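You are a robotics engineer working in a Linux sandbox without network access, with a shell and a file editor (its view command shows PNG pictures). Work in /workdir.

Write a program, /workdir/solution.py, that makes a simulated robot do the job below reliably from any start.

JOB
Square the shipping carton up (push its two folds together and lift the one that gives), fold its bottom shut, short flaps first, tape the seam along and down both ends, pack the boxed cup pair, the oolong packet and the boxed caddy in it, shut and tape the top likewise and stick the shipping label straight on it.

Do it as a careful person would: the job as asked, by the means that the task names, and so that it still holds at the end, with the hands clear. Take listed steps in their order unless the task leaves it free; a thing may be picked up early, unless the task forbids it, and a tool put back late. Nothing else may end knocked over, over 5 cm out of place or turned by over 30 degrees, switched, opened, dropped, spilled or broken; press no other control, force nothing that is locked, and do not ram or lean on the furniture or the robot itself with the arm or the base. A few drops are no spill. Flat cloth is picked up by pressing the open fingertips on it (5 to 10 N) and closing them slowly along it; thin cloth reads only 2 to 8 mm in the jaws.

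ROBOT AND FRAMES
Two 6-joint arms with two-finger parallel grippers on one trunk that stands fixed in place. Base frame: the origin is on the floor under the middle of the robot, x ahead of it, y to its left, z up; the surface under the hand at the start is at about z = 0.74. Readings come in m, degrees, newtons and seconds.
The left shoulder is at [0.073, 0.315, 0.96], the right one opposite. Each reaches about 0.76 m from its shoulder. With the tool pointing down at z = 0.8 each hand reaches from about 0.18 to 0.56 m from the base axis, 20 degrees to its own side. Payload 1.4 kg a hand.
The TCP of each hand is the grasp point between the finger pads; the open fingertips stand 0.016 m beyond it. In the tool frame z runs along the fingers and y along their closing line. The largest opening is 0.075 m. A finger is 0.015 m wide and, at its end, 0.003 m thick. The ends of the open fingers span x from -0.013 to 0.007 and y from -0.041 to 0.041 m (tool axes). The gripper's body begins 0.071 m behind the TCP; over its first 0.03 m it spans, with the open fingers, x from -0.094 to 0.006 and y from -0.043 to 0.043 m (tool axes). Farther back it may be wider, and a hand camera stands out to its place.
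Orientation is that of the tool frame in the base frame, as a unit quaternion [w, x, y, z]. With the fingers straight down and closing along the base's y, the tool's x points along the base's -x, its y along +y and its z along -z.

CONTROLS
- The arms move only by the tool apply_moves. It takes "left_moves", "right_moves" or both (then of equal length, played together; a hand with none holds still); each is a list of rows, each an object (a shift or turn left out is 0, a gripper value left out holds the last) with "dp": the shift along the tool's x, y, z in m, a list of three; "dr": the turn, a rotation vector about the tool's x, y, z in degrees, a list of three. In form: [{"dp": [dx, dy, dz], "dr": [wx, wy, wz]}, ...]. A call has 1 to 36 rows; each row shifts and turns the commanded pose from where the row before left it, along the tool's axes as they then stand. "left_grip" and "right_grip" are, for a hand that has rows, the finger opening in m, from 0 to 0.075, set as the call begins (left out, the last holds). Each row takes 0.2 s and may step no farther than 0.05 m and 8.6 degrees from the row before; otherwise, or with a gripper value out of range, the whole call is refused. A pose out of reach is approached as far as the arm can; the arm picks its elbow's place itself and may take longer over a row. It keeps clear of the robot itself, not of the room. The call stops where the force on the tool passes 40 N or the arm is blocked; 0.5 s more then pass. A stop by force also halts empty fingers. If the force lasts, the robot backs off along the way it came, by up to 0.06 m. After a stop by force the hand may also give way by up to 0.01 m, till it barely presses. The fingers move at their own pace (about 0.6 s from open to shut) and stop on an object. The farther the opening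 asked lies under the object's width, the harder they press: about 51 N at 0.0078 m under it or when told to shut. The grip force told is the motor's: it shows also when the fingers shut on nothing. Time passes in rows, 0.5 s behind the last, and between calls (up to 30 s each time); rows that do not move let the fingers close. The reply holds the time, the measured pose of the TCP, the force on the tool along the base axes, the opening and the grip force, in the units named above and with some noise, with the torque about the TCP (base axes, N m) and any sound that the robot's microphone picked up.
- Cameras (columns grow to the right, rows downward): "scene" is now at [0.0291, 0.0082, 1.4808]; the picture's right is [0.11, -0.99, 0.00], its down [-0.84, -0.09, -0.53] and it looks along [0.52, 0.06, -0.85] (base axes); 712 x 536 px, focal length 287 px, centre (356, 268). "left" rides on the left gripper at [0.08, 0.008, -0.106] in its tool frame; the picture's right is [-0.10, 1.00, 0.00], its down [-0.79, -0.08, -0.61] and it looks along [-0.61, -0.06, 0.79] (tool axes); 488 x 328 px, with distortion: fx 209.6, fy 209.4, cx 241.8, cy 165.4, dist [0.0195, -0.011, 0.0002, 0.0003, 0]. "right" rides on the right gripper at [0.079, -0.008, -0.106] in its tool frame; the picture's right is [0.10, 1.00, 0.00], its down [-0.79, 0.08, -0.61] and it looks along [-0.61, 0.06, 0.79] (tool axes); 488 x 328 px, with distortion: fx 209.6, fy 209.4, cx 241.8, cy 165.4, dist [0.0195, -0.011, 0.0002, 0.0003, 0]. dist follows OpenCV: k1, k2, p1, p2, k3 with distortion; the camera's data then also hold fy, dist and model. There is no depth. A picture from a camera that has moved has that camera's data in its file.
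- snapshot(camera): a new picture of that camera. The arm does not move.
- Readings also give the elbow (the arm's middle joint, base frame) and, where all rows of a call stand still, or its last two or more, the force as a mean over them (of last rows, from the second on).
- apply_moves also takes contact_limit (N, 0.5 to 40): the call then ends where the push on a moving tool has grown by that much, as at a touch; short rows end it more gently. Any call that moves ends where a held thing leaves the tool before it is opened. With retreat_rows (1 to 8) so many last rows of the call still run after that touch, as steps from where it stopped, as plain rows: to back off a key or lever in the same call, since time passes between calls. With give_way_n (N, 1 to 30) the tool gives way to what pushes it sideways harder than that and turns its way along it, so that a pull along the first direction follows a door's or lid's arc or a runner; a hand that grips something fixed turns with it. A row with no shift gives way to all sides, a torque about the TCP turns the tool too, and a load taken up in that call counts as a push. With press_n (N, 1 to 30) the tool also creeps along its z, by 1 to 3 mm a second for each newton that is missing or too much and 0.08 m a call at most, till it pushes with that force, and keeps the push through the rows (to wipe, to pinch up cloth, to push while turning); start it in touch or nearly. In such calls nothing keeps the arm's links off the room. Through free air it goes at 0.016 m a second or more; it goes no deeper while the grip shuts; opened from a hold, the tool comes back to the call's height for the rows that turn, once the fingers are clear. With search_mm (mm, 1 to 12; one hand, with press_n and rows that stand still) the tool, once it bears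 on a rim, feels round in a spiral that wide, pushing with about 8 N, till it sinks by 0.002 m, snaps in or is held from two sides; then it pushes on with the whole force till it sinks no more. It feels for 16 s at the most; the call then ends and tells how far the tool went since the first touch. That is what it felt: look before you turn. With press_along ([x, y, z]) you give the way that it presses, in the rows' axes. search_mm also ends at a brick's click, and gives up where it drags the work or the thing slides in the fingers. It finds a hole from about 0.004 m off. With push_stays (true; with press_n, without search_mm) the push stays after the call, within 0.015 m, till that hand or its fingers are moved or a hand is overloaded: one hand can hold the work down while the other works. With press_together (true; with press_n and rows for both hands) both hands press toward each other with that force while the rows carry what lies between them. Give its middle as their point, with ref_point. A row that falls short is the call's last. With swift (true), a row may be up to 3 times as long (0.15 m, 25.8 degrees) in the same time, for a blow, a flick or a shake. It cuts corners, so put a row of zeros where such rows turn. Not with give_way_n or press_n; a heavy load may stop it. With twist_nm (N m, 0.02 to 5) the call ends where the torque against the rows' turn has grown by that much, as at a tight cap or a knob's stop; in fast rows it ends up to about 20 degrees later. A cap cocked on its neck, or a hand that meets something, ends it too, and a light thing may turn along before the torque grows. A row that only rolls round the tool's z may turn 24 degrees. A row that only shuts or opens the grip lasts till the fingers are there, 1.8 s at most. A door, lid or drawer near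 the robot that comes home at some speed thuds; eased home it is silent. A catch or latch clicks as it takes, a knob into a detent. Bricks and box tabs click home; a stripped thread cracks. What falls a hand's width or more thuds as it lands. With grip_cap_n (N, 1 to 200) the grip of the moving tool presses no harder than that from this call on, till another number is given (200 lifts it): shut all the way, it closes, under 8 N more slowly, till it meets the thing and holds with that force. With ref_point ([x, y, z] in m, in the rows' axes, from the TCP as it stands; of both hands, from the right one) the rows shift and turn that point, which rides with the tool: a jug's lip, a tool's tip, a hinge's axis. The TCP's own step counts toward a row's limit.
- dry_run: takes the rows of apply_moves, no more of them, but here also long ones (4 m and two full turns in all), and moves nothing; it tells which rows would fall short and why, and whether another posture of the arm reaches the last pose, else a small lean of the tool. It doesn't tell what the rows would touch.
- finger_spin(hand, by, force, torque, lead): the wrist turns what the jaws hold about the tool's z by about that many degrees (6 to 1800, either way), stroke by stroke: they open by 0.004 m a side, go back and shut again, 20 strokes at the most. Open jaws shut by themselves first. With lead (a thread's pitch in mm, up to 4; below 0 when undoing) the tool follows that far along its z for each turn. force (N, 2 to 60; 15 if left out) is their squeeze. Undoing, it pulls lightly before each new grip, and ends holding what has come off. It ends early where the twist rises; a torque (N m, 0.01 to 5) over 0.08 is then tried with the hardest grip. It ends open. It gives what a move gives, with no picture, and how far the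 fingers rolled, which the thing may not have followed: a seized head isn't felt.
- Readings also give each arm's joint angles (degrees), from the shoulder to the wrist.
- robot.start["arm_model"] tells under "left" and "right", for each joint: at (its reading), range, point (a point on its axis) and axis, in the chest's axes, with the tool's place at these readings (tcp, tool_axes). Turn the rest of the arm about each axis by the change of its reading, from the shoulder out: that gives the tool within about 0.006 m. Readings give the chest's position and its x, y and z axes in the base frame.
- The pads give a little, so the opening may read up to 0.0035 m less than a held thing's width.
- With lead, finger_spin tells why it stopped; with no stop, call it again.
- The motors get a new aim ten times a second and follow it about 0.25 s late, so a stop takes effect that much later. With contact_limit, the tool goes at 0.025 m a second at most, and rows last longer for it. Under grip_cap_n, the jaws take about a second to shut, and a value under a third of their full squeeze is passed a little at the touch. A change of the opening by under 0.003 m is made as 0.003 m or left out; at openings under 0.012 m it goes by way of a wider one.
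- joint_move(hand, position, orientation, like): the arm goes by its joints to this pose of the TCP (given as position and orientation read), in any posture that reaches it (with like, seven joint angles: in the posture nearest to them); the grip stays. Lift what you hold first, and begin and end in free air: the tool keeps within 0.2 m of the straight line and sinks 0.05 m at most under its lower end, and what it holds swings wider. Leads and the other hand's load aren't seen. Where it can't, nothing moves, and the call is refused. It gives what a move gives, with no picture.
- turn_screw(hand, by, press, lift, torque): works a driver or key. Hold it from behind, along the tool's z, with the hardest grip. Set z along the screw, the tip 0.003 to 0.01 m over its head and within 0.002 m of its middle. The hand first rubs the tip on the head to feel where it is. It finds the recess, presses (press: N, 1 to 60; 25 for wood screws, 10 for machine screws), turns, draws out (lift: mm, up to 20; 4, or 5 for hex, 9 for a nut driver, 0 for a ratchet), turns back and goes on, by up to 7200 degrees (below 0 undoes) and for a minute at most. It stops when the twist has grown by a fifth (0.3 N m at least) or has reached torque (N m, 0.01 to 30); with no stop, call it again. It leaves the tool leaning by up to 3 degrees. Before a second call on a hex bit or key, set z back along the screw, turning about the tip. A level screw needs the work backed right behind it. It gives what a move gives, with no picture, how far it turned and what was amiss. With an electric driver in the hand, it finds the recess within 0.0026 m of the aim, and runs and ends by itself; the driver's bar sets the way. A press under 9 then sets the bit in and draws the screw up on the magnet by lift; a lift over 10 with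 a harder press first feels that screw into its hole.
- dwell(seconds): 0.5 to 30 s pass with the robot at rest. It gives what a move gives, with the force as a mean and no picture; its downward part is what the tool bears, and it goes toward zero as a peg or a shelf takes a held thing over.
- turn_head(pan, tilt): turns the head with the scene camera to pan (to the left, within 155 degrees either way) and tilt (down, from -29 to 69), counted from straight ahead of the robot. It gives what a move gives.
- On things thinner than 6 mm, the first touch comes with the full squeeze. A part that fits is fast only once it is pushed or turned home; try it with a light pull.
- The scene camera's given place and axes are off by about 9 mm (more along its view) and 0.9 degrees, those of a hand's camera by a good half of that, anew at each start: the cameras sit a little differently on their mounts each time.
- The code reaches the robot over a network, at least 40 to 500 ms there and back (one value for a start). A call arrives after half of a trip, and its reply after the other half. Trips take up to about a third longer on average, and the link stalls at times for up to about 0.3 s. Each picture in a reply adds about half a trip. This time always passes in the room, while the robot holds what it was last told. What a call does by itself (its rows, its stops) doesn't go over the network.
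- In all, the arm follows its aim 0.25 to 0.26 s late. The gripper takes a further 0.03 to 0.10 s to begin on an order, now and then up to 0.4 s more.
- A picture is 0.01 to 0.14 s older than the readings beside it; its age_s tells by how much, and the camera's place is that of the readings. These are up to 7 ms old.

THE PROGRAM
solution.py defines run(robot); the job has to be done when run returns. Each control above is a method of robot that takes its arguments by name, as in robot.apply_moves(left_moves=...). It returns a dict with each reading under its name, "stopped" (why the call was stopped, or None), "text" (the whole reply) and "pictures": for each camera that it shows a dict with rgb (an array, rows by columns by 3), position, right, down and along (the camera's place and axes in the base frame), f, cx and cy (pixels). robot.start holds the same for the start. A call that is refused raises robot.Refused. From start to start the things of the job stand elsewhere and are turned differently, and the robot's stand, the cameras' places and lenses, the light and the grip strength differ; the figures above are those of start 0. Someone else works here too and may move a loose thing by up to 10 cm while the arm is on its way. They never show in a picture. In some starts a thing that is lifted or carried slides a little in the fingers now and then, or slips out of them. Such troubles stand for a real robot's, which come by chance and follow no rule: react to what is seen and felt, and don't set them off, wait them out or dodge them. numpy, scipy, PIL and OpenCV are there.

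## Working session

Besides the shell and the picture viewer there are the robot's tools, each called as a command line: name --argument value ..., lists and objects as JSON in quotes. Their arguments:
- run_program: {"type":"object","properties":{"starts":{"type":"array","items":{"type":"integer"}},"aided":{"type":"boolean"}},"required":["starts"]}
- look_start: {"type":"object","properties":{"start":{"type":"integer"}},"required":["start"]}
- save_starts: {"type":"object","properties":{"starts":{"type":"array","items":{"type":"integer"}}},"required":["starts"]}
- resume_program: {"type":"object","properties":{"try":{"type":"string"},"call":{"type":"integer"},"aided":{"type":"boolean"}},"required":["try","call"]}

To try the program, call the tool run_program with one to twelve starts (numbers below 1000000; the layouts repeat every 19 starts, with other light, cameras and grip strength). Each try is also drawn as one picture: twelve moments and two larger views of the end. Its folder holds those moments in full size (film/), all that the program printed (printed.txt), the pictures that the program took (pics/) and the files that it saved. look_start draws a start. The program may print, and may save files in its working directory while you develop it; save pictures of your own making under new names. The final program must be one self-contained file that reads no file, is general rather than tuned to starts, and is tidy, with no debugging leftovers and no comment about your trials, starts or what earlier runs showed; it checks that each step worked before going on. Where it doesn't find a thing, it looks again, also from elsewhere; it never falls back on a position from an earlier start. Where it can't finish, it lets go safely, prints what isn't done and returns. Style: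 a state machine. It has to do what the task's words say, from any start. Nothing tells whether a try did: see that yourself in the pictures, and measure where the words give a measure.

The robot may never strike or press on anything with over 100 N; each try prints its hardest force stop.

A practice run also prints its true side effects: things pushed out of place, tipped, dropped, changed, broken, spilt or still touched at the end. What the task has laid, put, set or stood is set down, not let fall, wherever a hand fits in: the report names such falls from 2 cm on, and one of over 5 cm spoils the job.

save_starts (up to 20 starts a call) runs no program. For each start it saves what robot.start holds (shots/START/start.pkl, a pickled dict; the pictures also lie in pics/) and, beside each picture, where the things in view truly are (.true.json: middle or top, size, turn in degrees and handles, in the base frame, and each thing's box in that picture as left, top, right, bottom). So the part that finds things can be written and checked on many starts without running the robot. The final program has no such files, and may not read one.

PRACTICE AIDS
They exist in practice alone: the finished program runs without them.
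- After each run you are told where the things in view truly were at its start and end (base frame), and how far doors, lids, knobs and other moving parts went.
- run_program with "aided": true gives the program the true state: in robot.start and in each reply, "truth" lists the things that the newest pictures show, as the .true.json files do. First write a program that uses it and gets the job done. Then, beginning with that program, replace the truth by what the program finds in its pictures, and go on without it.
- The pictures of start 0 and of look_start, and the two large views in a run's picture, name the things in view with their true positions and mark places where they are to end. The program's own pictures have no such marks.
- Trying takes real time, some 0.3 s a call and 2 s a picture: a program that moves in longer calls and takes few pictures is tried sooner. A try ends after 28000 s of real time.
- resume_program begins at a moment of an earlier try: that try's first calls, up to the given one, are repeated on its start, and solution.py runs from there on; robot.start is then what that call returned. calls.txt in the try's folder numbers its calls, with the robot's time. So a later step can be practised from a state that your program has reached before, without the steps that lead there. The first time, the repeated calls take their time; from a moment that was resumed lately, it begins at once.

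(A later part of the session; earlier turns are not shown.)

```bash
cd /workdir; cat src/p4*.py src/p5*.py
```

```text
# ---------------------------------------------------------------- things and how they are found

# hue, its tolerance, and the saturations at which a pixel begins to count and counts fully
TINTS = {'card': (55, 30, .06, .24), 'tape': (58, 14, .4, .52), 'gun': (42, 26, .36, .54), 'red': (24, 18, .3, .5),
         'blue': (-110, 35, .12, .32), 'green': (160, 55, .06, .22), 'yellow': (78, 12, .2, .48)}
BLEED = .001                                   # a colour ends so far inside a thing's outline


def ramp(x, low, high):
    return np.clip((x - low) / (high - low), 0, 1)


def tinted(view, tint):
    """How much each pixel of a view has a colour, from 0 to 1."""
    if tint not in view.tints:
        r, g, b = colour = (view.rgb / view.white).transpose(2, 0, 1)
        value, warmth = colour.max(0), (r + g) / 2 - b
        saturation = np.hypot(r - g, warmth) / (value + .05)
        if tint in TINTS:
            hue, tolerance, low, high = TINTS[tint]
            off = abs(wrap(np.degrees(np.arctan2(warmth, r - g)) - hue))
            image = ramp(off, tolerance + 4, tolerance - 4) * ramp(saturation, low, high)
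        else:
            image = (ramp(value, .72, .45) * ramp(saturation, .4, .3) if tint == 'dark' else
                     ramp(value, .5, .85) * ramp(saturation, .2, .1))
        view.tints[tint] = image.astype(np.float32)
    return view.tints[tint]


OCTANTS = np.array(list(itertools.product((False, True), repeat=3)))


def cuboid(low, high):
    return np.where(OCTANTS, high, low)


def drum(x, y, radius, low, high):
    return vec(*[(x + radius * cos(a), y + radius * sin(a), z) for a in range(0, 360, 20) for z in (low, high)])


class Thing:
    """Convex solids of one colour, with a pose and perhaps some angles that give their shape."""

    def __init__(self, name, tint, pose, parts=(), shape=()):
        self.name, self.tint, self.pose, self.fixed_parts, self.shape = name, tint, pose, parts, vec(*shape)

    def parts(self):
        return self.fixed_parts

    def solids(self):
        return [self.pose[0] + part @ self.pose[1].T for part in self.parts()]

    def boxes(self):
        return [box(self.pose, part.min(0), part.max(0)) for part in self.parts()]

    def dots(self):
        """Points spread over it, as balls of no size in its own frame."""
        grids = [middle + vec(*itertools.product(*[np.linspace(-h, h, 1 + math.ceil(h / .02)) if h > .003 else (0,)
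                                                   for h in half])) @ axes.T for middle, axes, half in self.at(BASE).boxes()]
        return np.pad(np.vstack(grids), ((0, 0), (0, 1)))

    def at(self, pose, shape=None):
        other = copy.copy(self)
        other.pose, other.shape = pose, self.shape if shape is None else vec(*shape)
        return other

    def varied(self, x):
        return self.at(nudged(self.pose, x), self.shape + x[6:])

    @property
    def yaw(self):
        return wrap(heading(self.pose[1][:, 1]) - 90)

    def play(self):
        """How far each angle of its shape may be off."""
        return ()

    def on_table(self, shift, turn):
        """The spread (mm and degrees) of a thing that can only slide and turn on the table."""
        up = np.round(abs(self.pose[1][2]))
        return np.r_[shift * (1 - up), turn * up, self.play()]


def outline(view, solids, blocked):
    """Points on the visible outline: weights of the solids' corners, and outward directions in the picture."""
    points = np.vstack(solids)
    pixels, near = view.pixels(points).astype(np.float32), view.depth(points) < .03
    mixes, normals, first, unit_rows = [], [], 0, np.eye(len(points))
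    for solid in solids:
        hull = first + cv2.convexHull(pixels[first:first + len(solid)], returnPoints=False)[:, 0]
        first += len(solid)
        for i, j in zip(hull, np.roll(hull, -1)):
            along = pixels[j] - pixels[i]
            length = np.linalg.norm(along)
            if length > 2 and not near[i] and not near[j]:
                n = int(min(30, 1 + length / 4))
                t = (np.arange(n)[:, None] + .5) / n
                mixes.append((1 - t) * unit_rows[i] + t * unit_rows[j])
                normals += [(along[1] / length, -along[0] / length)] * n
    if not mixes:
        return np.zeros((0, len(points))), np.zeros((0, 2))
    mixes, normals = np.vstack(mixes), np.array(normals)
    at = view.pixels(mixes @ points)
    keep = ((at > 4) & (at < vec(*blocked.shape[::-1]) - 5)).all(1)
    keep &= view.sample((view.cover(solids) | blocked).astype(np.float32), at + 3 * normals) < .1
    keep &= view.sample(blocked.astype(np.float32), at - 3 * normals) < .1
    return mixes[keep], normals[keep]


def edges(view, tint, at, normals, reach, blocked):
    """How far along each normal the colour ends (pixels), and whether it does."""
    n = int(np.clip(reach.max(), 2, 40))
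    offsets = np.arange(-n - 4, n + 5)
    lines = at[:, None] + offsets[:, None] * normals[:, None]
    level, gone = view.sample(tinted(view, tint), lines), view.sample(blocked.astype(np.float32), lines)
    fall = ndimage.correlate1d(level, vec(.2, .4, .4, 0, -.4, -.4, -.2))
    fall[ndimage.maximum_filter1d(gone, 7) > .1] = 0
    worth = (fall * (1 - .4 * (offsets / np.maximum(reach, 2)[:, None]) ** 2))[:, 4:-4]
    rows, k = np.arange(len(at)), worth.argmax(1) + 4
    a, b, c = fall[rows, k - 1], fall[rows, k], fall[rows, k + 1]
    return offsets[k] + np.clip((a - c) / np.minimum(2 * (a - 2 * b + c), -1e-6), -.7, .7), worth.max(1) > .3


def fit(thing, views, spread, others=(), reach=.02):
    """Move a thing, within a spread, so that its outline meets the edges of its colour in the views.

    The result tells in .seen how many points of its outline are in view, and in .match what share of them fit.
    """
    free = np.flatnonzero(spread)
    basis, x = np.diag(spread)[free], np.zeros(len(free))
    hidden = [view.hidden | view.cover([s for other in others for s in other.solids()]) for view in views]
    for limit in np.geomspace(reach, .004, 7):
        now = thing.varied(x @ basis)
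        solids = now.solids()
        points = np.vstack(solids)
        slopes = np.array([np.vstack(thing.varied((x + d) @ basis).solids()) - points for d in .01 * np.eye(len(x))])
        J, r, seen, met = [np.zeros((0, len(x)))], [np.zeros(0)], 0, 0
        for view, blocked in zip(views, hidden):
            mixes, normals = outline(view, solids, blocked)
            if len(mixes) < 6:
                continue
            places = mixes @ points
            at, scale = view.pixels(places), view.focal[0] / view.depth(places)
            off, found = edges(view, thing.tint, at - BLEED * scale[:, None] * normals, normals, limit * scale, blocked)
            noise = (.5 + .001 * scale) * math.sqrt(1 + len(at) / 25)
            J.append((((view.pixels(places + mixes @ slopes) - at) * normals).sum(2).T / .01 / noise[:, None])[found])
            r.append(np.c_[off / noise, np.maximum(1, .4 * limit * scale) / noise][found].ravel())
            seen, met = seen + len(at), met + (found & (abs(off) < 1 + .002 * scale)).sum()
        J, (r, bound), step = np.vstack(J), np.concatenate(r).reshape(-1, 2).T, np.zeros(len(x))
        for _ in range(4):
            weighted = J.T / (1 + ((r - J @ step) / bound) ** 2)
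            step = np.linalg.solve(weighted @ J + np.eye(len(x)), weighted @ r - x)
        x += step
    now = thing.varied(x @ basis)
    now.seen, now.match = seen, met / max(seen, 1)
    return now


def overlap(thing, view, others=()):
    """What share of a thing's visible pixels have its colour, and what share of it is visible."""
    whole = view.cover(thing.solids())
    visible = whole & ~view.hidden & ~view.cover([s for other in others for s in other.solids()])
    return tinted(view, thing.tint)[visible].sum() / max(visible.sum(), 1), visible.sum() / max(whole.sum(), 1)


CELL, MAP_CORNER, MAP_SIZE = .005, vec(-.2, -1), (240, 400)
GRID = np.dstack(np.indices(MAP_SIZE)) * CELL + MAP_CORNER


def top_view(view, image, height=TABLE):
    """A picture as a map of the level plane at some height."""
    return view.sample(image.astype(np.float32), view.pixels(np.dstack([GRID, np.full(MAP_SIZE, height)])))


def patches(view, tint, height, least, others=()):
    """Patches of a colour within reach, as rectangles at a height: (middle, length, width, heading of the length)."""
    mask = (tinted(view, tint) > .5) & ~view.hidden & ~view.cover([s for other in others for s in other.solids()])
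    labels, _ = ndimage.label(ndimage.binary_opening(ndimage.binary_fill_holes(ndimage.binary_closing(mask)), np.ones((3, 3))))
    for k, window in enumerate(ndimage.find_objects(labels), 1):
        pixels = np.argwhere(labels[window] == k)[:, ::-1] + (window[1].start, window[0].start)
        points = view.at_height(pixels, height)
        if len(pixels) * (view.depth(points).mean() / view.focal[0]) ** 2 > least:
            middle, (a, b), angle = cv2.minAreaRect(points[:, :2].astype(np.float32))
            if math.hypot(*middle) < 1:
                yield vec(*middle, height), max(a, b), min(a, b), angle if a > b else angle + 90


class Carton(Thing):
    """Four walls around the z axis, whose bottom flaps are at +z.

    Its shape: the angle between the walls, then how far each flap is bent in, at the bottom and at the top,
    in the order left, right (short ones), +x, -x (long ones).
    """
    U, V, WALL, FLAP, BOARD = .1, .07, .048, .072, .0035

    def __init__(self, pose):
        super().__init__('carton', 'card', pose, shape=[2] + [0] * 8)
        self.taped = 0                         # how many of its two seams are taped

    def play(self):
        return vec(1 if self.taped else 6, *[6 * (self.taped <= end) for end in (0, 1) for _ in range(4)]) * (not self.flat)

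    def varied(self, x):
        """As it is squared up, the middle of a lying carton rises."""
        other = super().varied(x)
        other.pose = raised(other.pose, round(abs(self.pose[1][2, 0])) * self.V * (sin(other.shape[0]) - sin(self.shape[0])))
        return other

    def panels(self):
        """The frames of the walls and then the flaps (x outward, y along the hinge, z from it), and their half widths."""
        side = vec(sin(self.shape[0]), -cos(self.shape[0]), 0)
        walls = []
        for middle, along, half in (((0, self.U, 0), -side, self.V), ((0, -self.U, 0), side, self.V),
                                    (self.V * side, (0, 1, 0), self.U), (-self.V * side, (0, -1, 0), self.U)):
            R = Rz(heading(along) - 90)
            walls.append(((middle + R[:, 0] * self.BOARD / 2, R), half))
        return walls + [(on(F, (vec(0, 0, end * (self.WALL - self.BOARD * (half == self.V))), Rx(90 - 90 * end) @ Ry(-bend))),
                         half - .0015) for end, bends in zip((1, -1), self.shape[1:].reshape(2, 4))
                        for (F, half), bend in zip(walls, bends)]

    def extents(self):
        t = self.BOARD / 2
        return [(F, (-t, -half, -self.WALL * (k < 4)), (t, half, self.WALL if k < 4 else self.FLAP))
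                for k, (F, half) in enumerate(self.panels())]

    def parts(self):
        plates = [F[0] + cuboid(low, high) @ F[1].T for F, low, high in self.extents()]
        return [np.vstack(plates[:4])] + plates[4:]

    def boxes(self):
        return [box(on(self.pose, F), low, high) for F, low, high in self.extents()]

    @property
    def flat(self):
        return self.shape[0] < 25


def find_carton(view, others):
    guesses = [Carton((middle, Rz(wrap(angle + 90, 180)) @ Ry(-90)))
               for middle, _, _, angle in patches(view, 'card', TABLE + .006, .04, others)]
    return best_of(guesses, view, others)


def best_of(guesses, view, others, need=.55):
    """The guess that fits a view best, or None."""
    found = [fit(guess, [view], guess.on_table(20, 15), others) for guess in guesses]
    scores = [thing.match * (thing.seen > 12) * min(1, overlap(thing, view, others)[0] / .6) for thing in found]
    return found[np.argmax(scores)] if max(scores, default=0) > need else None


GOODS = {'boxed cup pair': ('blue', (.104, .054, .038)), 'oolong packet': ('green', (.088, .05, .034)),
         'boxed caddy': ('yellow', (.054, .054, .04))}


def find_good(name, view, others):
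    tint, size = GOODS[name]
    size = vec(*size)
    guesses = [Thing(name, tint, frame(*middle[:2], angle + turn, TABLE + size[2] / 2), [cuboid(-size / 2, size / 2)])
               for middle, length, _, angle in patches(view, tint, TABLE + size[2] / 2, .3 * size[0] * size[1], others)
               if length < 2 * size[0] + .02 for turn in (0, -30, 30)]
    return best_of(guesses, view, others)


class Gun(Thing):
    """The tape gun.  Its frame is at the roller, with x away from the handle and z along the roller."""
    HEIGHT = .029
    ROLL, HANDLE = drum(-.104, .0595, .053, -.0255, .0255), cuboid((-.294, .023, -.0155), (-.165, .043, .0155))

    def __init__(self, pose):
        super().__init__('tape gun', 'gun', pose, [self.ROLL, self.HANDLE])

    def boxes(self):
        roll = [box(on(self.pose, frame(-.104, .0595, a)), (-.046, -.027, -.026), (.046, .027, .026)) for a in (0, 60, 120)]
        return roll + [super().boxes()[1], box(self.pose, (-.165, -.008, -.029), (.012, .03, .026))]


def find_gun(view, others):
    guesses = []
    for roll, across, _, _ in patches(view, 'red', TABLE + 2 * Gun.HEIGHT, .002, others):
        for handle, length, _, _ in patches(view, 'red', TABLE + .04, .001, others):
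            if across < .1 and .06 < length < .16 and .08 < np.linalg.norm(roll - handle) < .18:
                R = Rz(heading(roll - handle) - heading(Gun.ROLL.mean(0) - Gun.HANDLE.mean(0)))
                guesses.append(Gun((vec(*(roll - R @ Gun.ROLL.mean(0))[:2], TABLE + Gun.HEIGHT), R)))
    return best_of(guesses, view, others)


# The feeder's frame is at the middle of the label that it offers, with x away from the label's free end.
LABEL_HEIGHT = .075
FEEDER, LABEL = cuboid((-.017, -.06, -LABEL_HEIGHT), (.092, .06, 0)), cuboid((-.05, -.031, 0), (.05, .031, .0003))


def find_feeder(view, others):
    """Looks for a white label on a dark top."""
    dark = top_view(view, tinted(view, 'dark') * ~view.hidden, TABLE + LABEL_HEIGHT)
    white = top_view(view, tinted(view, 'white') * ~view.hidden, TABLE + LABEL_HEIGHT)
    best = -1, None
    for yaw in range(-60, 61, 10):
        x, y = np.tensordot(Rz(yaw)[:2, :2].T, np.mgrid[-22:23, -22:23] * CELL, 1)
        label = (abs(x) < .045) & (abs(y) < .027)
        top = (x > -.02) & (x < .088) & (abs(y) < .056) & ((x > .055) | (abs(y) > .035))
        score = np.minimum(cv2.filter2D(dark, -1, top / top.sum()), cv2.filter2D(white, -1, label / label.sum()) + .15)
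        if score.max() > best[0]:
            place = MAP_CORNER + CELL * vec(*np.unravel_index(score.argmax(), score.shape))
            best = score.max(), frame(*place, yaw, TABLE + LABEL_HEIGHT)
    return best_of([Thing('label feeder', 'dark', best[1], [FEEDER])], view, others, .3) if best[0] > .75 else None


def label_on(feeder):
    return Thing('label', 'white', feeder.pose, [LABEL])


def find_near(thing, view, others):
    """Looks for a thing of known shape that may have been moved along the table."""
    worth = (2 * tinted(view, thing.tint) - 1) * ~view.hidden * ~view.cover([s for other in others for s in other.solids()])
    solids, shifts = [s - thing.pose[0] for s in thing.solids()], np.arange(-.125, .13, .025)
    moves = [(thing.pose[0] + (x, y, 0), Rz(turn)) for x in shifts for y in shifts for turn in (-40, -20, 0, 20, 40)]
    moves.sort(key=lambda m: -worth[view.cover([m[0] + s @ m[1].T for s in solids])].sum())
    return best_of([thing.at((p, R @ thing.pose[1])) for p, R in moves[:3]], view, others, .45)

# ---------------------------------------------------------------- the map of the bench

CLUTTER_TOP = TABLE + .075


def cells(points):
    return tuple(np.clip(np.round((points[..., :2] - MAP_CORNER) / CELL).astype(int), 0, np.subtract(MAP_SIZE, 1)).T)


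def boards(points):
    """Boxes round the upright boards (the leaflets) among points."""
    points = points[(points[:, 2] > CLUTTER_TOP + .015) & (points[:, 2] < 1.1)]
    _, groups = connected_components(np.linalg.norm(points[:, None, :2] - points[:, :2], axis=2) < .07)
    for group in (points[groups == k] for k in np.flatnonzero(np.bincount(groups) >= 10)):
        for limit in (.03, .012, .006):
            middle = group.mean(0)
            normal = np.linalg.svd(group - middle, full_matrices=False)[2][2]
            group = group[abs((group - middle) @ normal) <= max(limit, np.median(abs((group - middle) @ normal)))]
        normal *= np.sign(normal[:2] @ middle[:2])
        R = Rz(heading(normal)) @ Ry(-math.degrees(math.asin(normal[2])))
        if R[2, 2] > .8:
            along, up = (group - middle) @ R[:, 1], (vec(TABLE, 1.04) - middle[2]) / R[2, 2]
            yield box((middle, R), (-.003, along.min() - .025, up[0]), (.05, along.max() + .025, up[1]))


class Bench:
    """The table, what stands fast on it, and the things of the job."""

    def __init__(self, eyes, views, points):
        self.things, scene = {}, views[0]
        for name in ('tape gun', *GOODS, 'carton', 'label feeder'):
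            found = (self.search(name, view) for view in views)
            self.things[name] = next(filter(None, found), None)
            if self.things[name] is None:
                raise Setback(f'the {name} is nowhere to be seen')
        F = self.levelling(views)
        eyes.reframe(F, views)
        for name, thing in self.things.items():
            self.things[name] = fit(thing, views, thing.on_table(20, 15), self.others(name), .015)
        wall = box(self.things['label feeder'].pose, (.11, -2, -1), (.3, 2, 1))
        self.fixed = [wall, *boards(F[0] + points @ F[1].T)]
        self.find_table(scene)
        self.find_clutter(scene)

    def others(self, *names):
        """The things that may hide the named ones."""
        return [thing for name, thing in self.things.items()
                if thing and name not in names and not (name == 'carton' and thing.flat)]

    def search(self, name, view):
        others = self.others(name)
        if name in GOODS:
            return find_good(name, view, others)
        return {'carton': find_carton, 'tape gun': find_gun, 'label feeder': find_feeder}[name](view, others)

    def levelling(self, views):
        """The change of frame that puts the things' feet on a level table."""
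        rows, errors = [], []
        for name, thing in self.things.items():
            found = fit(thing, views, np.r_[20, 20, 20, thing.on_table(0, 15)[3:]], self.others(name))
            x, y, z = np.vstack(found.solids()).mean(0)
            weight = found.match * (.3 if name == 'label feeder' else 1)
            rows.append(weight * vec(1, y, .45 - x))
            errors.append(weight * (thing.pose[0][2] - found.pose[0][2]))
        rows = np.array(rows)
        lift, *turn = np.linalg.solve(rows.T @ rows + np.diag((.002, .002, .002)), rows.T @ errors)
        R, pivot = rotmat(np.degrees((*turn, 0))), vec(.45, 0, TABLE)
        return pivot + (0, 0, lift) - R @ pivot, R

    def find_table(self, scene):
        """How far inside the table's edge each cell of the map lies, up to the feeder."""
        place, R = self.things['label feeder'].pose
        white = (top_view(scene, tinted(scene, 'white') * ~scene.hidden) > .5) & ((GRID - place[:2]) @ R[:2, 0] < 0)
        labels, _ = ndimage.label(ndimage.binary_opening(white, iterations=2))
        large = np.bincount(labels[labels > 0]) > .15 * (labels > 0).sum()
        hull = cv2.convexHull(np.argwhere(large[labels])[:, ::-1].astype(np.int32))
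        table = cv2.fillConvexPoly(np.zeros(MAP_SIZE, np.uint8), hull, 1)
        self.inside = (ndimage.distance_transform_edt(table) - ndimage.distance_transform_edt(1 - table)) * CELL

    def find_clutter(self, scene):
        """How far each cell of the map lies from things that are no part of the job."""
        grey = (scene.rgb / scene.white).mean(2).astype(np.float32)
        rough = cv2.morphologyEx(cv2.GaussianBlur(grey, (0, 0), .8), cv2.MORPH_GRADIENT, np.ones((3, 3))) > .13
        known = scene.cover([corners(b) for b in self.room().boxes[1:] + [PLATE]])
        strange = (rough | (tinted(scene, 'white') < .6) | scene.hidden) & ~ndimage.binary_dilation(known, iterations=6)
        wood = top_view(scene, (grey > .5) & (tinted(scene, 'card') > .5)) > .5
        clutter = (top_view(scene, strange) > .5) & ((self.inside > .015) | wood)
        clutter = ndimage.binary_opening(ndimage.binary_closing(clutter, iterations=2), iterations=1)
        labels, _ = ndimage.label(clutter)
        clutter &= np.bincount(labels.ravel())[labels] * CELL ** 2 > .0008
        clutter |= (self.inside < 0) & (abs(GRID[..., 1]) > .5)
        self.free = ndimage.distance_transform_edt(~clutter) * CELL

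    def clutter_distance(self, points):
        return np.hypot(self.free[cells(points)], np.maximum(points[:, 2] - CLUTTER_TOP, 0))

    def room(self, *without):
        """All obstacles but the table, without some things."""
        things = [thing for name, thing in self.things.items() if thing and name not in without]
        return Room(self.fixed + [b for thing in things for b in thing.boxes()], self.clutter_distance)
```

```bash
cd /workdir; cat src/p6*.py src/p7*.py
```

```text
# ---------------------------------------------------------------- hand poses for the work
# Most are given in the carton's deck frame: y along the seam to the left, x away from the robot, z up,
# with the origin in the middle at the height of the upper short flaps' hinges.

HINGE = Carton.WALL - Carton.BOARD             # from the carton's middle to those hinges
END = Carton.U + Carton.BOARD                  # from its middle to the outside of an end wall
LID = .0053                                    # from those hinges to the top of the shut carton
# the height of the carton's middle after 0 to 3 quarter turns: lying, bottom up, lying, upright
MIDDLE = TABLE + vec(.0735, .12, .0735, .0505)


def mirrored(x, y, z):
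    """A vector for the left hand, and its mirror image for the right."""
    return {h: vec(x, SIDE[h] * y, z) for h in HANDS}


def pressing(arm, F, lift=0.):
    """Fingertips on the flat carton, whose middle is at F."""
    place = F[0] + F[1] @ (-.02, .11 * arm.side, .004 + lift)
    way = heading(place - arm.base[0])
    return arm.nearest(lambda turn, tilt: tips(place, pointing(way + turn, 8 + tilt)), (6, 3))


def clamping(arm, F, out=0., lift=0., splay=22):
    """Fingertips against an end wall from above, to slide the standing carton."""
    s = arm.side
    tilt = np.interp(-s * heading(F[1][:, 0]), (-60, 0, 60), (0, 20, 38))
    return arm.nearest(lambda i, j: on(F, tips((0, s * (END + .001 + out), lift - .025),
                                               Ry(-tilt - i) @ Rx(-s * (splay + j)) @ DOWN)), (3, 1))


SPLAY, SPIN = 60, (-60, 44)                    # fingers 60 degrees from upright spin this far for a quarter turn


def spinning(hand, F, spin, out=0., lift=0.):
    """Fingertips against an end wall at F; the carton rolls with them as the hands spin."""
    s = SIDE[hand]
    return on(F, tips((0, s * (END + out), lift), Ry(-20) @ Rx(-s * SPLAY) @ DOWN @ Rz(-s * spin)))


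def stop_pose(lift=0., out=0.):
    """The left fingertips on the table at the flat carton's left fold, in the frame of its lower long wall."""
    return tips((0, .107 + out, .002 + lift), Rx(-42) @ DOWN)


def raising(angle, radius=.142, tilt=42, depth=.016, lift=0.):
    """The right fingers at the fold that rises, in the same frame."""
    return tips((0, -Carton.U - radius * cos(angle), .0035 + radius * sin(angle) + lift), Rx(tilt) @ DOWN, vec(-.003, 0, depth))


def end_on(hand, roll, dip, forward):
    """The tool pointing in along the seam, its camera below and rolled toward the robot."""
    s = SIDE[hand]
    z = Rz(s * forward) @ Rx(s * dip) @ (0, -s, 0)
    camera = -vec(sin(roll), 0, cos(roll))
    x = unit(camera - z * (camera @ z))
    return np.column_stack([x, np.cross(z, x), z])


def blade(hand, x, y, z, roll=15, width=0., back=.04):
    """The straight edge of the lower finger, some way back from its tip, on a short flap."""
    R = end_on(hand, roll, 20, 5)
    return tips((x, SIDE[hand] * y, z), R, vec(.006, -np.sign(R[2, 1]) * (width / 2 + .003 + .2 * back), .016 - back))


def on_flap(side, bend, y, radius, off):
    """A point just outside the far (1) or near (-1) long flap."""
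    return side * (.072 - radius * sin(bend) + off * cos(bend)), y, .004 + radius * cos(bend) + off * sin(bend) / 2


def near_flap(hand, bend):
    s = SIDE[hand]
    return tips(on_flap(-1, bend, -s * .01, .056, .004), Ry(-35) @ Rx(-s * 25) @ DOWN)


def far_flap(hand, bend, y=.06):
    return tips(on_flap(1, bend, SIDE[hand] * y, .06, np.interp(bend, (0, 50), (.014, .006))), end_on(hand, 40, 25, 10),
                vec(.004, 0, .016))


# The gun is held from the far side for taping; the wrist reaches that grip only if the gun lies turned to the right.
TAPING_GRIP = vec(-.197, .033, -.006), Ry(-10) @ Rz(180) @ DOWN
UPRIGHT = vec([0, 0, -1], [0, -1, 0], [-1, 0, 0])


def roller(y, z, lean=0):
    """The gun's pose with its roller in the plane of the seam, and its handle leaning to the left."""
    return vec(0, y, z), Rx(-lean) @ UPRIGHT


def bridging(z):
    """The open left fingers across the seam."""
    return tips((0, .055, z), pointing(-90, 38))


def holding_down(z):
    """The left fingertips on the far flap, beside the gun's way."""
    return tips((.054, 0, z), pointing(-143, 55))


def from_above(good, turn, tilt):
    """A grip on a good, in its frame."""
    return vec(0, 0, good.fixed_parts[0][:, 2].max() + .002), pointing(turn, tilt)


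def pinching(azimuth, pitch):
    """Fingers that close up and down, with the camera on their left."""
    return Rz(azimuth) @ Ry(pitch) @ vec([0, 0, 1], [1, 0, 0], [0, 1, 0])


LABEL_X = -.036


def laying(angle, y=0., z=0.):
    """The right hand with the label, whose free end rests on the carton."""
    return tips((LABEL_X, .05 - .087 * cos(angle) + y, LID + .002 + .087 * sin(angle) + z), pinching(90, 28))


def rubbing(y, z):
    return tips((LABEL_X, y, LID + z), pointing(-90, 25))


# for each good: its place along the seam and above the carton's floor, and the tilt and azimuth of the hand
PACKING = {'boxed cup pair': (.04, 0, -18, -90), 'oolong packet': (.04, .038, -18, -90), 'boxed caddy': (-.063, 0, -13, 90)}

# ---------------------------------------------------------------- planning
# A plan is judged by its needs, each of which is a dict of poses by hand that the arms must take at once, an array
# of balls that must be free, or a number.  Its ease is 0 if it only just works and 1 if it has good margins.

EASIEST = 1.3
SITES = [(x, y) for x in np.arange(.3, .56, .015) for y in np.arange(-.2, .19, .015)]


def carton_pose(site, turns):
    return on(raised(site, MIDDLE[turns]), (np.zeros(3), Ry(90 * turns - 90)))


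def packing_grips(name, good):
    """The grips that leave room for the hand inside the carton."""
    return [from_above(good, turn, PACKING[name][2]) for turn in range(0, 360, 90 if name == 'boxed caddy' else 180)]


def plain_grips(name, thing):
    """Grips by which a thing can be moved over the table, each with a cost."""
    if name == 'tape gun':
        return [(.004 * abs(tilt - 15) + 2 * abs(along + .22), (vec(along, .033, -.006), pointing(0, tilt)))
                for tilt in range(-25, 36, 10) for along in (-.228, -.21, -.195)]
    return [(.004 * abs(tilt), from_above(thing, turn, tilt)) for tilt in range(-18, 55, 9)
            for turn in range(0, 360, 90 if name == 'boxed caddy' else 180)]


class Planner:
    """Chooses places and poses that the arms reach well and without touching anything."""

    def __init__(self, eyes, bench):
        self.arms, self.eyes, self.bench = eyes.arms, eyes, bench

    def moment(self, poses, room, width):
        """The ease of poses that the arms take at once, and the balls that cover the arms then."""
        ease, groups = 9, []
        for h, pose in poses.items():
            q, margin = self.arms[h].ik(pose)
            if margin < 0:
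                return margin / 6, []
            groups.append(np.vstack(self.arms[h].ball_groups(q, width)))
            ease = min(ease, margin / 6, room.gap(groups[-1]) / .02, BODY.gap(groups[-1][5:]) / .012)
        if len(groups) == 2:
            ease = min(ease, ball_gap(groups[0][:11], groups[1]) / .015, ball_gap(groups[0], groups[1][:11]) / .015)
        return ease, groups

    def judge(self, needs, room, width=.03, floor=-9):
        """The ease of a plan (or of as much of it as shows it to be below floor), and the space that it takes."""
        least, space = EASIEST, []
        for need in needs:
            if isinstance(need, dict):
                ease, balls = self.moment(need, room, width)
            elif isinstance(need, np.ndarray):
                ease, balls = min(room.gap(need), BODY.gap(need)) / .015, [need]
            else:
                ease, balls = need, []
            least, space = min(least, ease, .7 + .3 * ease), space + balls
            if least <= floor:
                break
        return least, np.vstack(space or [np.zeros((0, 4))])

    def choose(self, options, needs, room, width=.03, penalty=None):
        """The best of the options (cost, choice), and its ease."""
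        best = -9, None, -9
        for cost, choice in sorted(options, key=lambda option: option[0]):
            if EASIEST - cost <= best[0]:
                break
            ease, space = self.judge(needs(choice), room, width, best[0] + cost)
            worth = ease - cost - (penalty(space) if penalty and ease - cost > best[0] else 0)
            if worth > best[0]:
                best = worth, choice, ease
        return best[1:]

    def footing(self, points):
        """How safely points lie over the table."""
        return self.bench.inside[cells(points)].min() / .02

    def in_the_way(self, space):
        """The goods on the table that lie in some space."""
        return [name for name in GOODS if self.bench.things[name] and Room(self.bench.things[name].boxes()).gap(space) < .02]

    def site(self, needs, here, yaws):
        """The best place for the carton: near where it is, and with a heading early in yaws."""
        options = [(.1 + .03 * k + .7 * math.hypot(x - here[0][0], y - here[0][1]), frame(x, y, yaw))
                   for k, yaw in enumerate(yaws) for x, y in SITES]
        return self.choose(options, needs, self.bench.room('carton', *GOODS), penalty=lambda space: .1 * len(self.in_the_way(space)))

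    def grip(self, hand, name, grips, *places):
        """The best of some grips (cost, grip) on a thing where it lies and at further places."""
        def needs(grip):
            return ({hand: raised(on(F, grip), lift)} for F in (self.bench.things[name].pose, *places) for lift in (0, .06))

        return self.choose(grips, needs, self.bench.room(name), .075 if name in GOODS else .05)

    def parking(self, name, keep_free):
        """A grip on a good, and a place for it from which it can be packed."""
        good, room = self.bench.things[name], self.bench.room(name)
        grip, _ = self.grip('left', name, plain_grips(name, good))
        dots, packing = good.dots(), packing_grips(name, good)

        def needs(F):
            body = placed(F, dots)
            yield self.footing(body) - 1
            yield (ball_gap(vec((*F[0], 0)), keep_free) - np.linalg.norm(dots, axis=1).max()) / .025
            yield body + (0, 0, 0, .01)
            yield from ({'left': raised(on(F, grip), lift)} for lift in (0, .06))
            yield max(self.judge([{'left': raised(on(F, g), lift)} for lift in (0, .06)], room, .075)[0] for g in packing)

        options = [(.3 * math.hypot(x - .33, y - .5), frame(x, y, yaw, good.pose[0][2])) for x in np.arange(.24, .55, .025)
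                   for y in np.arange(.1, .56, .025) for yaw in range(0, 360, 30)]
        place, ease = self.choose(options, needs, room, .075)
        if ease < -.3:
            raise Setback(f'there is no room to set the {name} down')
        return grip, place

    def gun_rest(self):
        """A place far to the right where the gun can be taken by the taping grip."""
        gun, room = self.bench.things['tape gun'], self.bench.room('tape gun')
        grip, _ = self.grip('right', 'tape gun', plain_grips('tape gun', gun))
        dots = gun.dots()

        def needs(F):
            yield self.footing(on(F, frame(-.115, .045, 0))[0][None]) - 1
            yield from ({'right': raised(on(F, g), lift)} for g in (TAPING_GRIP, grip) for lift in (0, .07))
            yield placed(F, dots)

        handles = [frame(x, y, yaw, gun.pose[0][2]) for x in np.arange(.24, .5, .015) for y in np.arange(-.45, -.1, .015)
                   for yaw in range(-85, -35, 7)]
        rests = [on(F, frame(-TAPING_GRIP[0][0], -TAPING_GRIP[0][1], 0)) for F in handles]
        rest, ease = self.choose([(3 * (placed(F, dots)[:, 1].max() + .4), F) for F in rests], needs, room, .05)
        if ease < -.3:
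            raise Setback('there is no room to take the tape gun')
        return rest

    def viewpoint(self, hand, target, azimuth, elevation=30, distance=.28):
        """A pose from which a hand's camera sees a target from about the given direction."""
        options = [(.012 * abs(turn) + .015 * abs(rise) + 2 * abs(further) + .002 * abs(roll),
                    (Rz(azimuth + turn) @ Ry(-elevation - rise) @ (distance + further, 0, 0), roll))
                   for turn in range(-60, 61, 15) for rise in range(-10, 41, 10) for further in (-.04, 0, .05)
                   for roll in (-60, -30, 0, 30, 60)]

        def pose_of(choice):
            return on(looking(target + choice[0], target, choice[1], 12), inverse(self.eyes.mount[hand]))

        return pose_of(self.choose(options, lambda choice: [{hand: pose_of(choice)}], self.bench.room() + [TABLE_TOP], .08)[0])
```

```bash
cd /workdir; cat src/p8*.py src/x_dev.py
```

```text
# ---------------------------------------------------------------- looking and handling

FOOTPRINT = vec(*itertools.product((-.075, .075), (-.1, .1), (0,), (0,)))
IN_THE_AIR = .9                                # the height of the carton's middle while it is rolled over
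SWEEP = vec(*[(.141 * cos(a), y, .141 * sin(a), 0) for a in range(0, 360, 15) for y in (-.1, -.035, .035, .1)])
UPWARD = vec(0, 0, 1)


class Worker:
    """Keeps track of the things of the job, and moves them about."""

    def __init__(self, robot):
        self.arms = Arms(robot)
        self.eyes = Eyes(robot, self.arms)
        self.bench = self.plan = None
        self.turns = 0                         # quarter turns that the carton has been rolled
        self.held = {}                         # by hand: a thing, and the tool's pose in its frame

    @property
    def carton(self):
        return self.bench.things['carton']

    @property
    def site(self):
        return frame(*self.carton.pose[0][:2], self.carton.yaw)

    def deck(self, site=None, turns=None):
        return raised(site or self.site, MIDDLE[turns or self.turns] + HINGE)

    def expect(self, pose=None, shape=None):
        self.bench.things['carton'] = self.carton.at(pose or self.carton.pose, shape)

    def travel(self, goals, grip=None):
        self.arms.travel(goals, self.bench.room(), grip)

    def park(self, *hands):
        self.arms.park(self.bench.room(), hands or HANDS)

    # ---- looking

    def views(self, *hands):
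        return [self.eyes.look(name) for name in ('scene', *hands)]

    def watch(self, target, elevation=30):
        """Views of a place from the head and from both sides."""
        self.travel({h: self.plan.viewpoint(h, target, self.carton.yaw + 120 * SIDE[h], elevation) for h in HANDS})
        return self.views(*HANDS)

    def others(self, name):
        return self.bench.others(name) + [self.in_hand(h) for h in self.held if self.held[h][0].name != name]

    def see(self, name, views, doubt=1):
        """Measure a thing where it is expected.  False if the views show that it is not there."""
        thing = self.bench.things[name]
        found = fit(thing, views, doubt * thing.on_table(10, 5), self.others(name), .018 * doubt)
        if found.seen >= 20 and found.match >= .45:
            self.bench.things[name] = found
        return found.seen < 20 or found.match >= .45

    def find(self, name):
        """Search for a thing, from the head and then from either hand."""
        thing = self.bench.things[name]
        for camera in ('scene', *HANDS):
            if camera in HANDS:
                self.travel({camera: self.plan.viewpoint(camera, thing.pose[0], 150 * SIDE[camera], 55, .35)})
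            view = self.eyes.look(camera)
            found = self.bench.search(name, view) if name != 'carton' or thing.flat else None
            if found := found or find_near(thing, view, self.others(name)):
                self.bench.things[name] = found
            if camera in HANDS:
                self.park(camera)
            if found:
                return
        raise Setback(f'the {name} is nowhere to be seen')

    def look_round(self):
        """With the arms drawn back, see where all loose things are."""
        self.park()
        views = self.views()
        for name in ('carton', 'tape gun', *GOODS):
            if self.bench.things[name] and not self.see(name, views):
                self.find(name)

    def approach(self, name, poses_of, grip):
        """Bring hands near a thing, and make sure that it is still there."""
        self.travel(poses_of(), grip)
        before = self.bench.things[name].pose[0]
        if not self.see(name, self.views(*grip)) or np.linalg.norm(self.bench.things[name].pose[0] - before) > .018:
            raise Setback(f'the {name} is not where it was')
        self.arms.go(poses_of())
        self.arms.settle(*grip)

    # ---- things in one hand

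    def in_hand(self, hand):
        thing, grip = self.held[hand]
        return thing.at(on(self.arms[hand].pose, inverse(grip)))

    def hold(self, hand, thing, grip):
        self.held[hand], self.arms[hand].load = (thing, grip), placed(inverse(grip), thing.dots())

    def let_go(self, hand, pose):
        thing, _ = self.held.pop(hand)
        self.bench.things[thing.name] = thing.at(pose)
        self.arms[hand].load, self.arms[hand].weight, self.arms[hand].point = None, 0., TIP

    def check_hold(self, hand, *cameras):
        """Make sure that a hand still holds its thing, and measure how."""
        (thing, grip), arm = self.held[hand], self.arms[hand]
        if arm.width < .008:
            now = self.in_hand(hand)
            self.let_go(hand, frame(*now.pose[0][:2], now.yaw, thing.pose[0][2]))
            raise Setback(f'the {thing.name} is not in the hand')
        views = self.views(hand, *cameras)
        carried = Thing(thing.name, thing.tint, arm.pose, thing.at(inverse(grip)).solids())
        found = fit(carried, views, vec(5, 2, 5, 2, 5, 2), self.others(thing.name), .012)
        if found.seen >= 20 and found.match >= .45:
            self.hold(hand, thing, on(grip, on(inverse(found.pose), arm.pose)))

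    def take(self, hand, name, grip):
        arms, things, soft = self.arms, self.bench.things, name in GOODS
        self.approach(name, lambda: {hand: raised(on(things[name].pose, grip), .055)}, {hand: .075 if soft else .05})
        thing, pose = things[name], on(things[name].pose, grip)
        if not arms.move(hand, pose, step=.01):
            raise Setback(f'the hand was stopped over the {name}')
        arms.settle(hand)
        arms.move(hand, grip=0, rows=5, grip_cap_n=15 if soft else 200)
        self.hold(hand, thing, on(inverse(thing.pose), arms[hand].pose))
        things[name], arms[hand].weight = None, 1 if soft else 4.5
        arms.move(hand, raised(pose, .03))
        self.check_hold(hand)

    def put(self, hand, place, lift=.03):
        """Set the held thing down at a place."""
        arms, thing = self.arms, self.held[hand][0]
        self.travel({hand: raised(on(place, self.held[hand][1]), lift)})
        self.check_hold(hand)
        pose = on(place, self.held[hand][1])
        arms.move(hand, raised(pose, .02))
        arms.settle(hand)
        arms.move(hand, pose, step=.005)
        self.let_go(hand, place)
        arms.move(hand, grip=min(.075, arms[hand].width + (.014 if thing.name in GOODS else .03)), rows=3)
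        arms.move(hand, raised(pose, .06))
        self.see(thing.name, self.views(hand))

    def move_gun(self, place):
        grip, _ = self.plan.grip('right', 'tape gun', plain_grips('tape gun', None), place)
        self.take('right', 'tape gun', grip)
        self.put('right', place)

    def move_aside(self, name, keep_free):
        grip, place = self.plan.parking(name, keep_free)
        self.take('left', name, grip)
        self.put('left', place)

    def clear(self, needs):
        """Move the goods out of the space that a plan takes."""
        _, space = self.plan.judge(needs, self.bench.room('carton', *GOODS))
        for name in self.plan.in_the_way(space):
            self.move_aside(name, space)

    # ---- the carton in both hands

    def holds(self, site, out=0., lift=0.):
        """Where the fingertips take the carton to slide it."""
        if self.carton.flat:
            return {h: pressing(self.arms[h], raised(site, TABLE + .004), lift) for h in HANDS}
        standing_open = self.carton.shape[1 if self.turns == 1 else 5] < 45
        return {h: clamping(self.arms[h], self.deck(site), out, lift, 35 if standing_open else 22) for h in HANDS}

    def sliding(self, needs):
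        """Some needs, with those of sliding the carton to where they are met."""
        here, dots = self.site, placed(on(inverse(self.site), self.carton.pose), self.carton.dots())

        def with_slide(site):
            yield self.plan.footing(placed(site, FOOTPRINT))
            yield from needs(site)
            for F in blend(here, site, 2)[::-1]:
                yield placed(F, dots)
                yield self.holds(F)
            yield self.holds(site, .02, .02)
        return with_slide

    def slide(self, site):
        arms, flat = self.arms, self.carton.flat

        def pushes(F, force):
            return {h: -force * UPWARD if flat else F[1] @ (0, -SIDE[h] * force, 0) for h in HANDS}

        self.approach('carton', lambda: self.holds(self.site, .02, .02), dict.fromkeys(HANDS, 0))
        here, stance = self.site, on(inverse(self.site), self.carton.pose)
        arms.go(self.holds(here), step=.007)
        arms.stay(push=pushes(here, 5))
        way = blend(here, site, steps(here, site, .06, 15))
        for F in way:
            arms.go(self.holds(F), push=pushes(F, 5), hold=int(F is way[-1]))
        arms.stay(2, push=pushes(site, 0))
        arms.go(self.holds(site, .02, .02), self.holds(site, .03, .05))
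        self.expect(on(site, stance))

    def prepare(self, needs, yaws):
        """Bring the carton to a place where some needs are met, with one of some headings, and clear that place."""
        for enough in (.8, .4, .2, 0):
            self.look_round()
            ease = self.plan.judge(needs(self.site), self.bench.room('carton', *GOODS))[0]
            if min(abs(self.carton.yaw - yaw) for yaw in yaws) > 9 or self.plan.footing(placed(self.site, FOOTPRINT)) < -1:
                ease = -9
            if ease >= enough:
                break
            site, best = self.plan.site(self.sliding(needs), self.site, yaws)
            if best < ease + .2:
                break
            self.clear(itertools.chain(self.sliding(needs)(site), [self.holds(self.site, .02, .02)]))
            self.slide(site)
        self.clear(needs(self.site))

    def spindle(self, site, height, spin, out=0.):
        return {h: spinning(h, raised(site, height), spin, out) for h in HANDS}

    def gripping(self, site):
        """The needs of taking the carton up to roll it."""
        return [self.spindle(site, MIDDLE[self.turns], SPIN[0], out) for out in (0, .025)]

    def rolling(self, site):
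        """The needs of a quarter turn in the air that ends at a site."""
        yield self.plan.footing(placed(site, FOOTPRINT))
        yield placed(raised(site, IN_THE_AIR), SWEEP)
        yield from (self.spindle(site, IN_THE_AIR, spin) for spin in (*SPIN, -10))
        yield from (self.spindle(site, MIDDLE[self.turns + 1], SPIN[1], out) for out in (0, .025))

    def roll(self, then, yaws):
        """Give the carton a quarter turn about its length, and set it down where it suits the needs that come next."""
        arms = self.arms
        self.prepare(self.gripping, (0, 10, -10, 20, -20))
        site, ease = self.plan.site(lambda F: itertools.chain(self.rolling(F), then(F)), self.site, yaws)
        if ease < .5:
            site, _ = self.plan.site(self.rolling, self.site, (0, 10, -10))
        self.clear(self.rolling(site))

        def pushes(F, force):
            return {h: F[1] @ (0, -SIDE[h] * force, 0) for h in HANDS}

        low, high = MIDDLE[self.turns:self.turns + 2]
        self.approach('carton', lambda: self.spindle(self.site, low, SPIN[0], .022), dict.fromkeys(HANDS, 0))
        here = self.site
        arms.go(self.spindle(here, low, SPIN[0]), step=.007)
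        arms.stay(push=pushes(here, 7))
        arms.go(self.spindle(here, low + .025, SPIN[0]), self.spindle(site, IN_THE_AIR, SPIN[0]), push=pushes(site, 7))
        arms.go(*[self.spindle(site, IN_THE_AIR, spin) for spin in np.linspace(*SPIN, 7)[1:]])
        arms.go(self.spindle(site, high, SPIN[1]), step=.008)
        arms.stay(push=pushes(site, 0))
        arms.go(self.spindle(site, high, SPIN[1], .03))
        self.turns += 1
        self.expect(carton_pose(site, self.turns))
        if not self.see('carton', self.watch(self.carton.pose[0]), 1.5):
            self.turns -= 1
            self.expect(carton_pose(site, self.turns))
            raise Setback('the carton has not rolled over')

# ======== development harness
import pickle, io, base64, zlib, traceback, sys, os, time as _time
np.set_printoptions(precision=3, suppress=True, linewidth=200)
G_ = globals()
class Pk(pickle.Pickler):
    def persistent_id(s, o):
        if isinstance(o, type) and G_.get(o.__name__) is o and o.__module__ == Job.__module__: return o.__name__
        if isinstance(o, Spy): return 'SPY'
class Up(pickle.Unpickler):
    def persistent_load(s, n): return G_.get(n)
def dumps(o): f = io.BytesIO(); Pk(f, 4).dump(o); return zlib.compress(f.getvalue())
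def loads(b): return Up(io.BytesIO(zlib.decompress(b))).load()
def log(*a): print('%d t%.0f' % (SPY.n, SPY.time), *a, file=LOG, flush=True)
def mm(v): return '[' + ' '.join('%.0f' % (x * 1000) for x in v) + ']'
def ii(v): return '[' + ' '.join('%.0f' % x for x in v) + ']'
def where():
    return '/'.join('%s:%d' % (f.name, f.lineno) if k == 0 else f.name for k, f in enumerate([f for f in traceback.extract_stack()[::-1] if f.lineno < DEV_LINE and f.filename == where.__code__.co_filename and f.name not in
        ('go', 'move', 'play', 'stay', 'send', 'run', 'travel', 'park', 'settle', '<module>')][:2]))
DEV_LINE = Pk.persistent_id.__code__.co_firstlineno - 8
class Spy:
    def __init__(s, robot, n):
        s.r, s.n, s.time, s.truth, s.start, s.Refused, s.gauge, s.last = robot, n, robot.start['time'], {}, robot.start, robot.Refused, BASE, robot.start
    def __getattr__(s, name):
        def call(**k):
            s.n += 1; r = getattr(s.r, name)(**k); s.time = r.get('time', s.time)
            if name != 'snapshot': s.last = r
            for t in r.get('truth') or []: s.truth[t['name']] = t
            for l in r['text'].split('\n'):
                if l.strip() and not l.startswith(('time', 'left_', 'right_', 'chest', 'head pan', 'left joints allow', 'right joints allow', 'pictures', 'taken', 'stops so')): log('  >>', where(), l)
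            return r
        return call
def true_point(p): return SPY.gauge[0] + SPY.gauge[1] @ vec(*p)
CN = ['shipping carton' + n for n in (' left wall', ' right wall', ' back wall', '')] + ['shipping carton %s %s flap' % (a, b) for b in ('bottom', 'top') for a in ('left', 'right', 'back', 'front')]
def pairs(t, T):
    """my points and the true ones"""
    if t.name == 'carton': return [(on(t.pose, F)[0], T[n]['centre']) for (F, _), n in zip(t.panels()[:4], CN) if n in T]
    if t.name == 'tape gun':
        g = T.get('red tape gun')
        return [(on(t.pose, (vec(-.1415, .0505, 0), EYE))[0], g['centre']), (on(t.pose, (vec(-.235, .0335, 0), EYE))[0], g['handles'][0])] if g else []
    return [(t.pose[0], T[t.name]['centre'])] if t.name in T else []
def compare(t):
    T = SPY.truth; P = pairs(t, T); o = '%s at %s %.0f' % (t.name, mm(t.pose[0]), t.yaw); g = heading(SPY.gauge[1][:, 0])
    if t.name == 'carton': o += ' ' + ii(t.shape)
    if not P: return o
    o += ' | err ' + (' '.join(mm(a - true_point(b)) for a, b in P) if t.name == 'tape gun' else mm(np.mean([a - true_point(b) for a, b in P], 0)))
    if t.name == 'carton':
        ax = [T[n]['axis'] for n in CN[6:8] + CN[10:] if n in T]
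        if ax: o += ' yaw %.1f' % wrap(t.yaw + 90 - heading(ax[0]) - g, 180)
        th = [T[n]['now'] if k < 2 else 180 - T[n]['now'] for k, n in enumerate(CN[:3]) if n in T]
        o += ' true [%s %s]' % ('%.0f' % th[0] if th else '?', ' '.join('%.0f' % T[n]['now'] if n in T else '?' for n in CN[4:]))
        if CN[3] in T: o += ' tilt %s' % T[CN[3]]['tilt']
    else:
        x = T['red tape gun' if t.name == 'tape gun' else t.name]; o += ' yaw %.0f tilt %s' % (wrap(t.yaw - x['yaw'] - g, 90), x['tilt'])
    return o
_look, _fit, _send = Eyes.look, fit, Arms.send
def look_(s, name='scene'):
    v = _look(s, name); v.call = SPY.n; return v
Eyes.look = look_
def light(v):
    w = copy.copy(v); w.rgb = None; w.tints = {}; w.hidden = np.packbits(v.hidden); return w
def keep(tag, *o):
    open('fit_%04d_%s.z' % (SPY.n, tag), 'wb').write(dumps((o, dict(SPY.truth), SPY.gauge)))
def fit(thing, views, spread, others=(), reach=.02):
    out = _fit(thing, views, spread, others, reach)
    if sys._getframe(1).f_locals.get('self') is JOB:
        keep(thing.name.split()[-1], thing, [light(v) for v in views], spread, others, reach); SPY.fit = 'm%.2f n%d' % (out.match, out.seen)
    return out
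def send_(s, rows, options):
    ok = _send(s, rows, options)
    if VERBOSE:
        log('    ', where(), ' '.join('%s%s e%s %s F%s w%.0f' % (h[0], mm(s[h].pose[0]), mm(s[h].pose[0] - s[h].aim[0]), ii(rotvec(s[h].pose[1] @ s[h].aim[1].T)), ii(SPY.last[h + '_ft_force']), s[h].width * 1000)
            for h in rows if len(rows[h]) == 0 or np.abs(rows[h][0][0] - rows[h][-1][0]).max() > 1e-6 or s[h].push.any()))
    w = where()
    if any(x in w for x in PEEK):
        SPY.truth.clear(); SPY.snapshot(camera='scene'); log('      peek', w, compare(JOB.carton), *[compare(JOB.in_hand(h)) for h in JOB.held])
    return ok
Arms.send = send_
class Stop(Exception): pass
class Dev(Job):
    def views(s, *h): SPY.truth.clear(); return super().views(*h)
    def see(s, name, views, *a, **k):
        before = s.bench.things[name].pose[0]; ok = super().see(name, views, *a, **k); t = s.bench.things[name]
        if name == 'carton' or len(views) > 1 or not ok or np.linalg.norm(t.pose[0] - before) > .004: log('see' if ok else 'MISS', where(), SPY.fit, 'moved', mm(t.pose[0] - before), compare(t))
        return ok
    def find(s, name): super().find(name); log('found', compare(s.bench.things[name]))
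    def check_hold(s, hand, *c):
        g = s.held[hand][1]; super().check_hold(hand, *c); d = on(inverse(g), s.held[hand][1]); log('hold', where(), SPY.fit, 'w%.0f' % (s.arms[hand].width * 1000), mm(d[0]), ii(rotvec(d[1])), compare(s.in_hand(hand)))
    def survey(s):
        t0 = _time.time(); n = super().survey(); P = [p for t in s.bench.things.values() for p in pairs(t, SPY.truth)]
        if P:
            a, b = (np.array(x) for x in zip(*P)); u, v = a - a.mean(0), b - b.mean(0); R = Rz(math.degrees(math.atan2((v[:, 0] * u[:, 1] - v[:, 1] * u[:, 0]).sum(), (u[:, :2] * v[:, :2]).sum())))
            SPY.gauge = (a.mean(0) - R @ b.mean(0)) * (1, 1, 0), R
        log('gauge', mm(true_point((.4, 0, 0)) - (.4, 0, 0)), '%.1f' % heading(SPY.gauge[1][:, 0]), 'offsets', *[np.round(s.arms[h].offset, 1) for h in HANDS], 'rest', mm(s.gun_rest[0]), round(heading(s.gun_rest[1][:, 0])))
        for t in s.bench.things.values(): log('  ', compare(t), 'm%.2f' % t.match)
        return n
    def look_round(s):
        if not s.held:
            s.park(); open('ck_%04d.z' % SPY.n, 'wb').write(dumps((s.__dict__, SPY.gauge))); log('CHECK', s.state, s.turns, where())
            if STOP and eval(STOP, G_, {'s': s}): raise Stop
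        super().look_round()
    def prepare(s, needs, yaws):
        super().prepare(needs, yaws); log('READY', needs.__name__, mm(s.site[0]), round(s.carton.yaw), 'ease %.1f' % s.plan.judge(needs(s.site), s.bench.room('carton', *GOODS))[0])
    def slide(s, site): log('slide to', mm(site[0]), round(heading(site[1][:, 0]))); super().slide(site)
    def back_off(s):
        log('SETBACK', s.state, sys.exc_info()[1])
        if sum(s.setbacks.values()) > MAX_SETBACKS: raise Stop
        super().back_off()
VERBOSE, PEEK, STOP, MAX_SETBACKS, SAVED, FIRST = 1, (), None, 99, None, 0
def run(robot):
    global SPY, LOG, JOB
    SPY, LOG = Spy(robot, FIRST), open('log.txt', 'w')
    if SAVED:
        JOB = Dev.__new__(Dev); JOB.__dict__, SPY.gauge = loads(base64.b64decode(SAVED)); JOB.setbacks.clear(); G_.get('after_load', lambda s: 0)(JOB)
    else: JOB = Dev(SPY)
    try: JOB.run()
    except Stop: pass
    except Exception: log(traceback.format_exc()); print(traceback.format_exc()[-300:])
    log('END')
```

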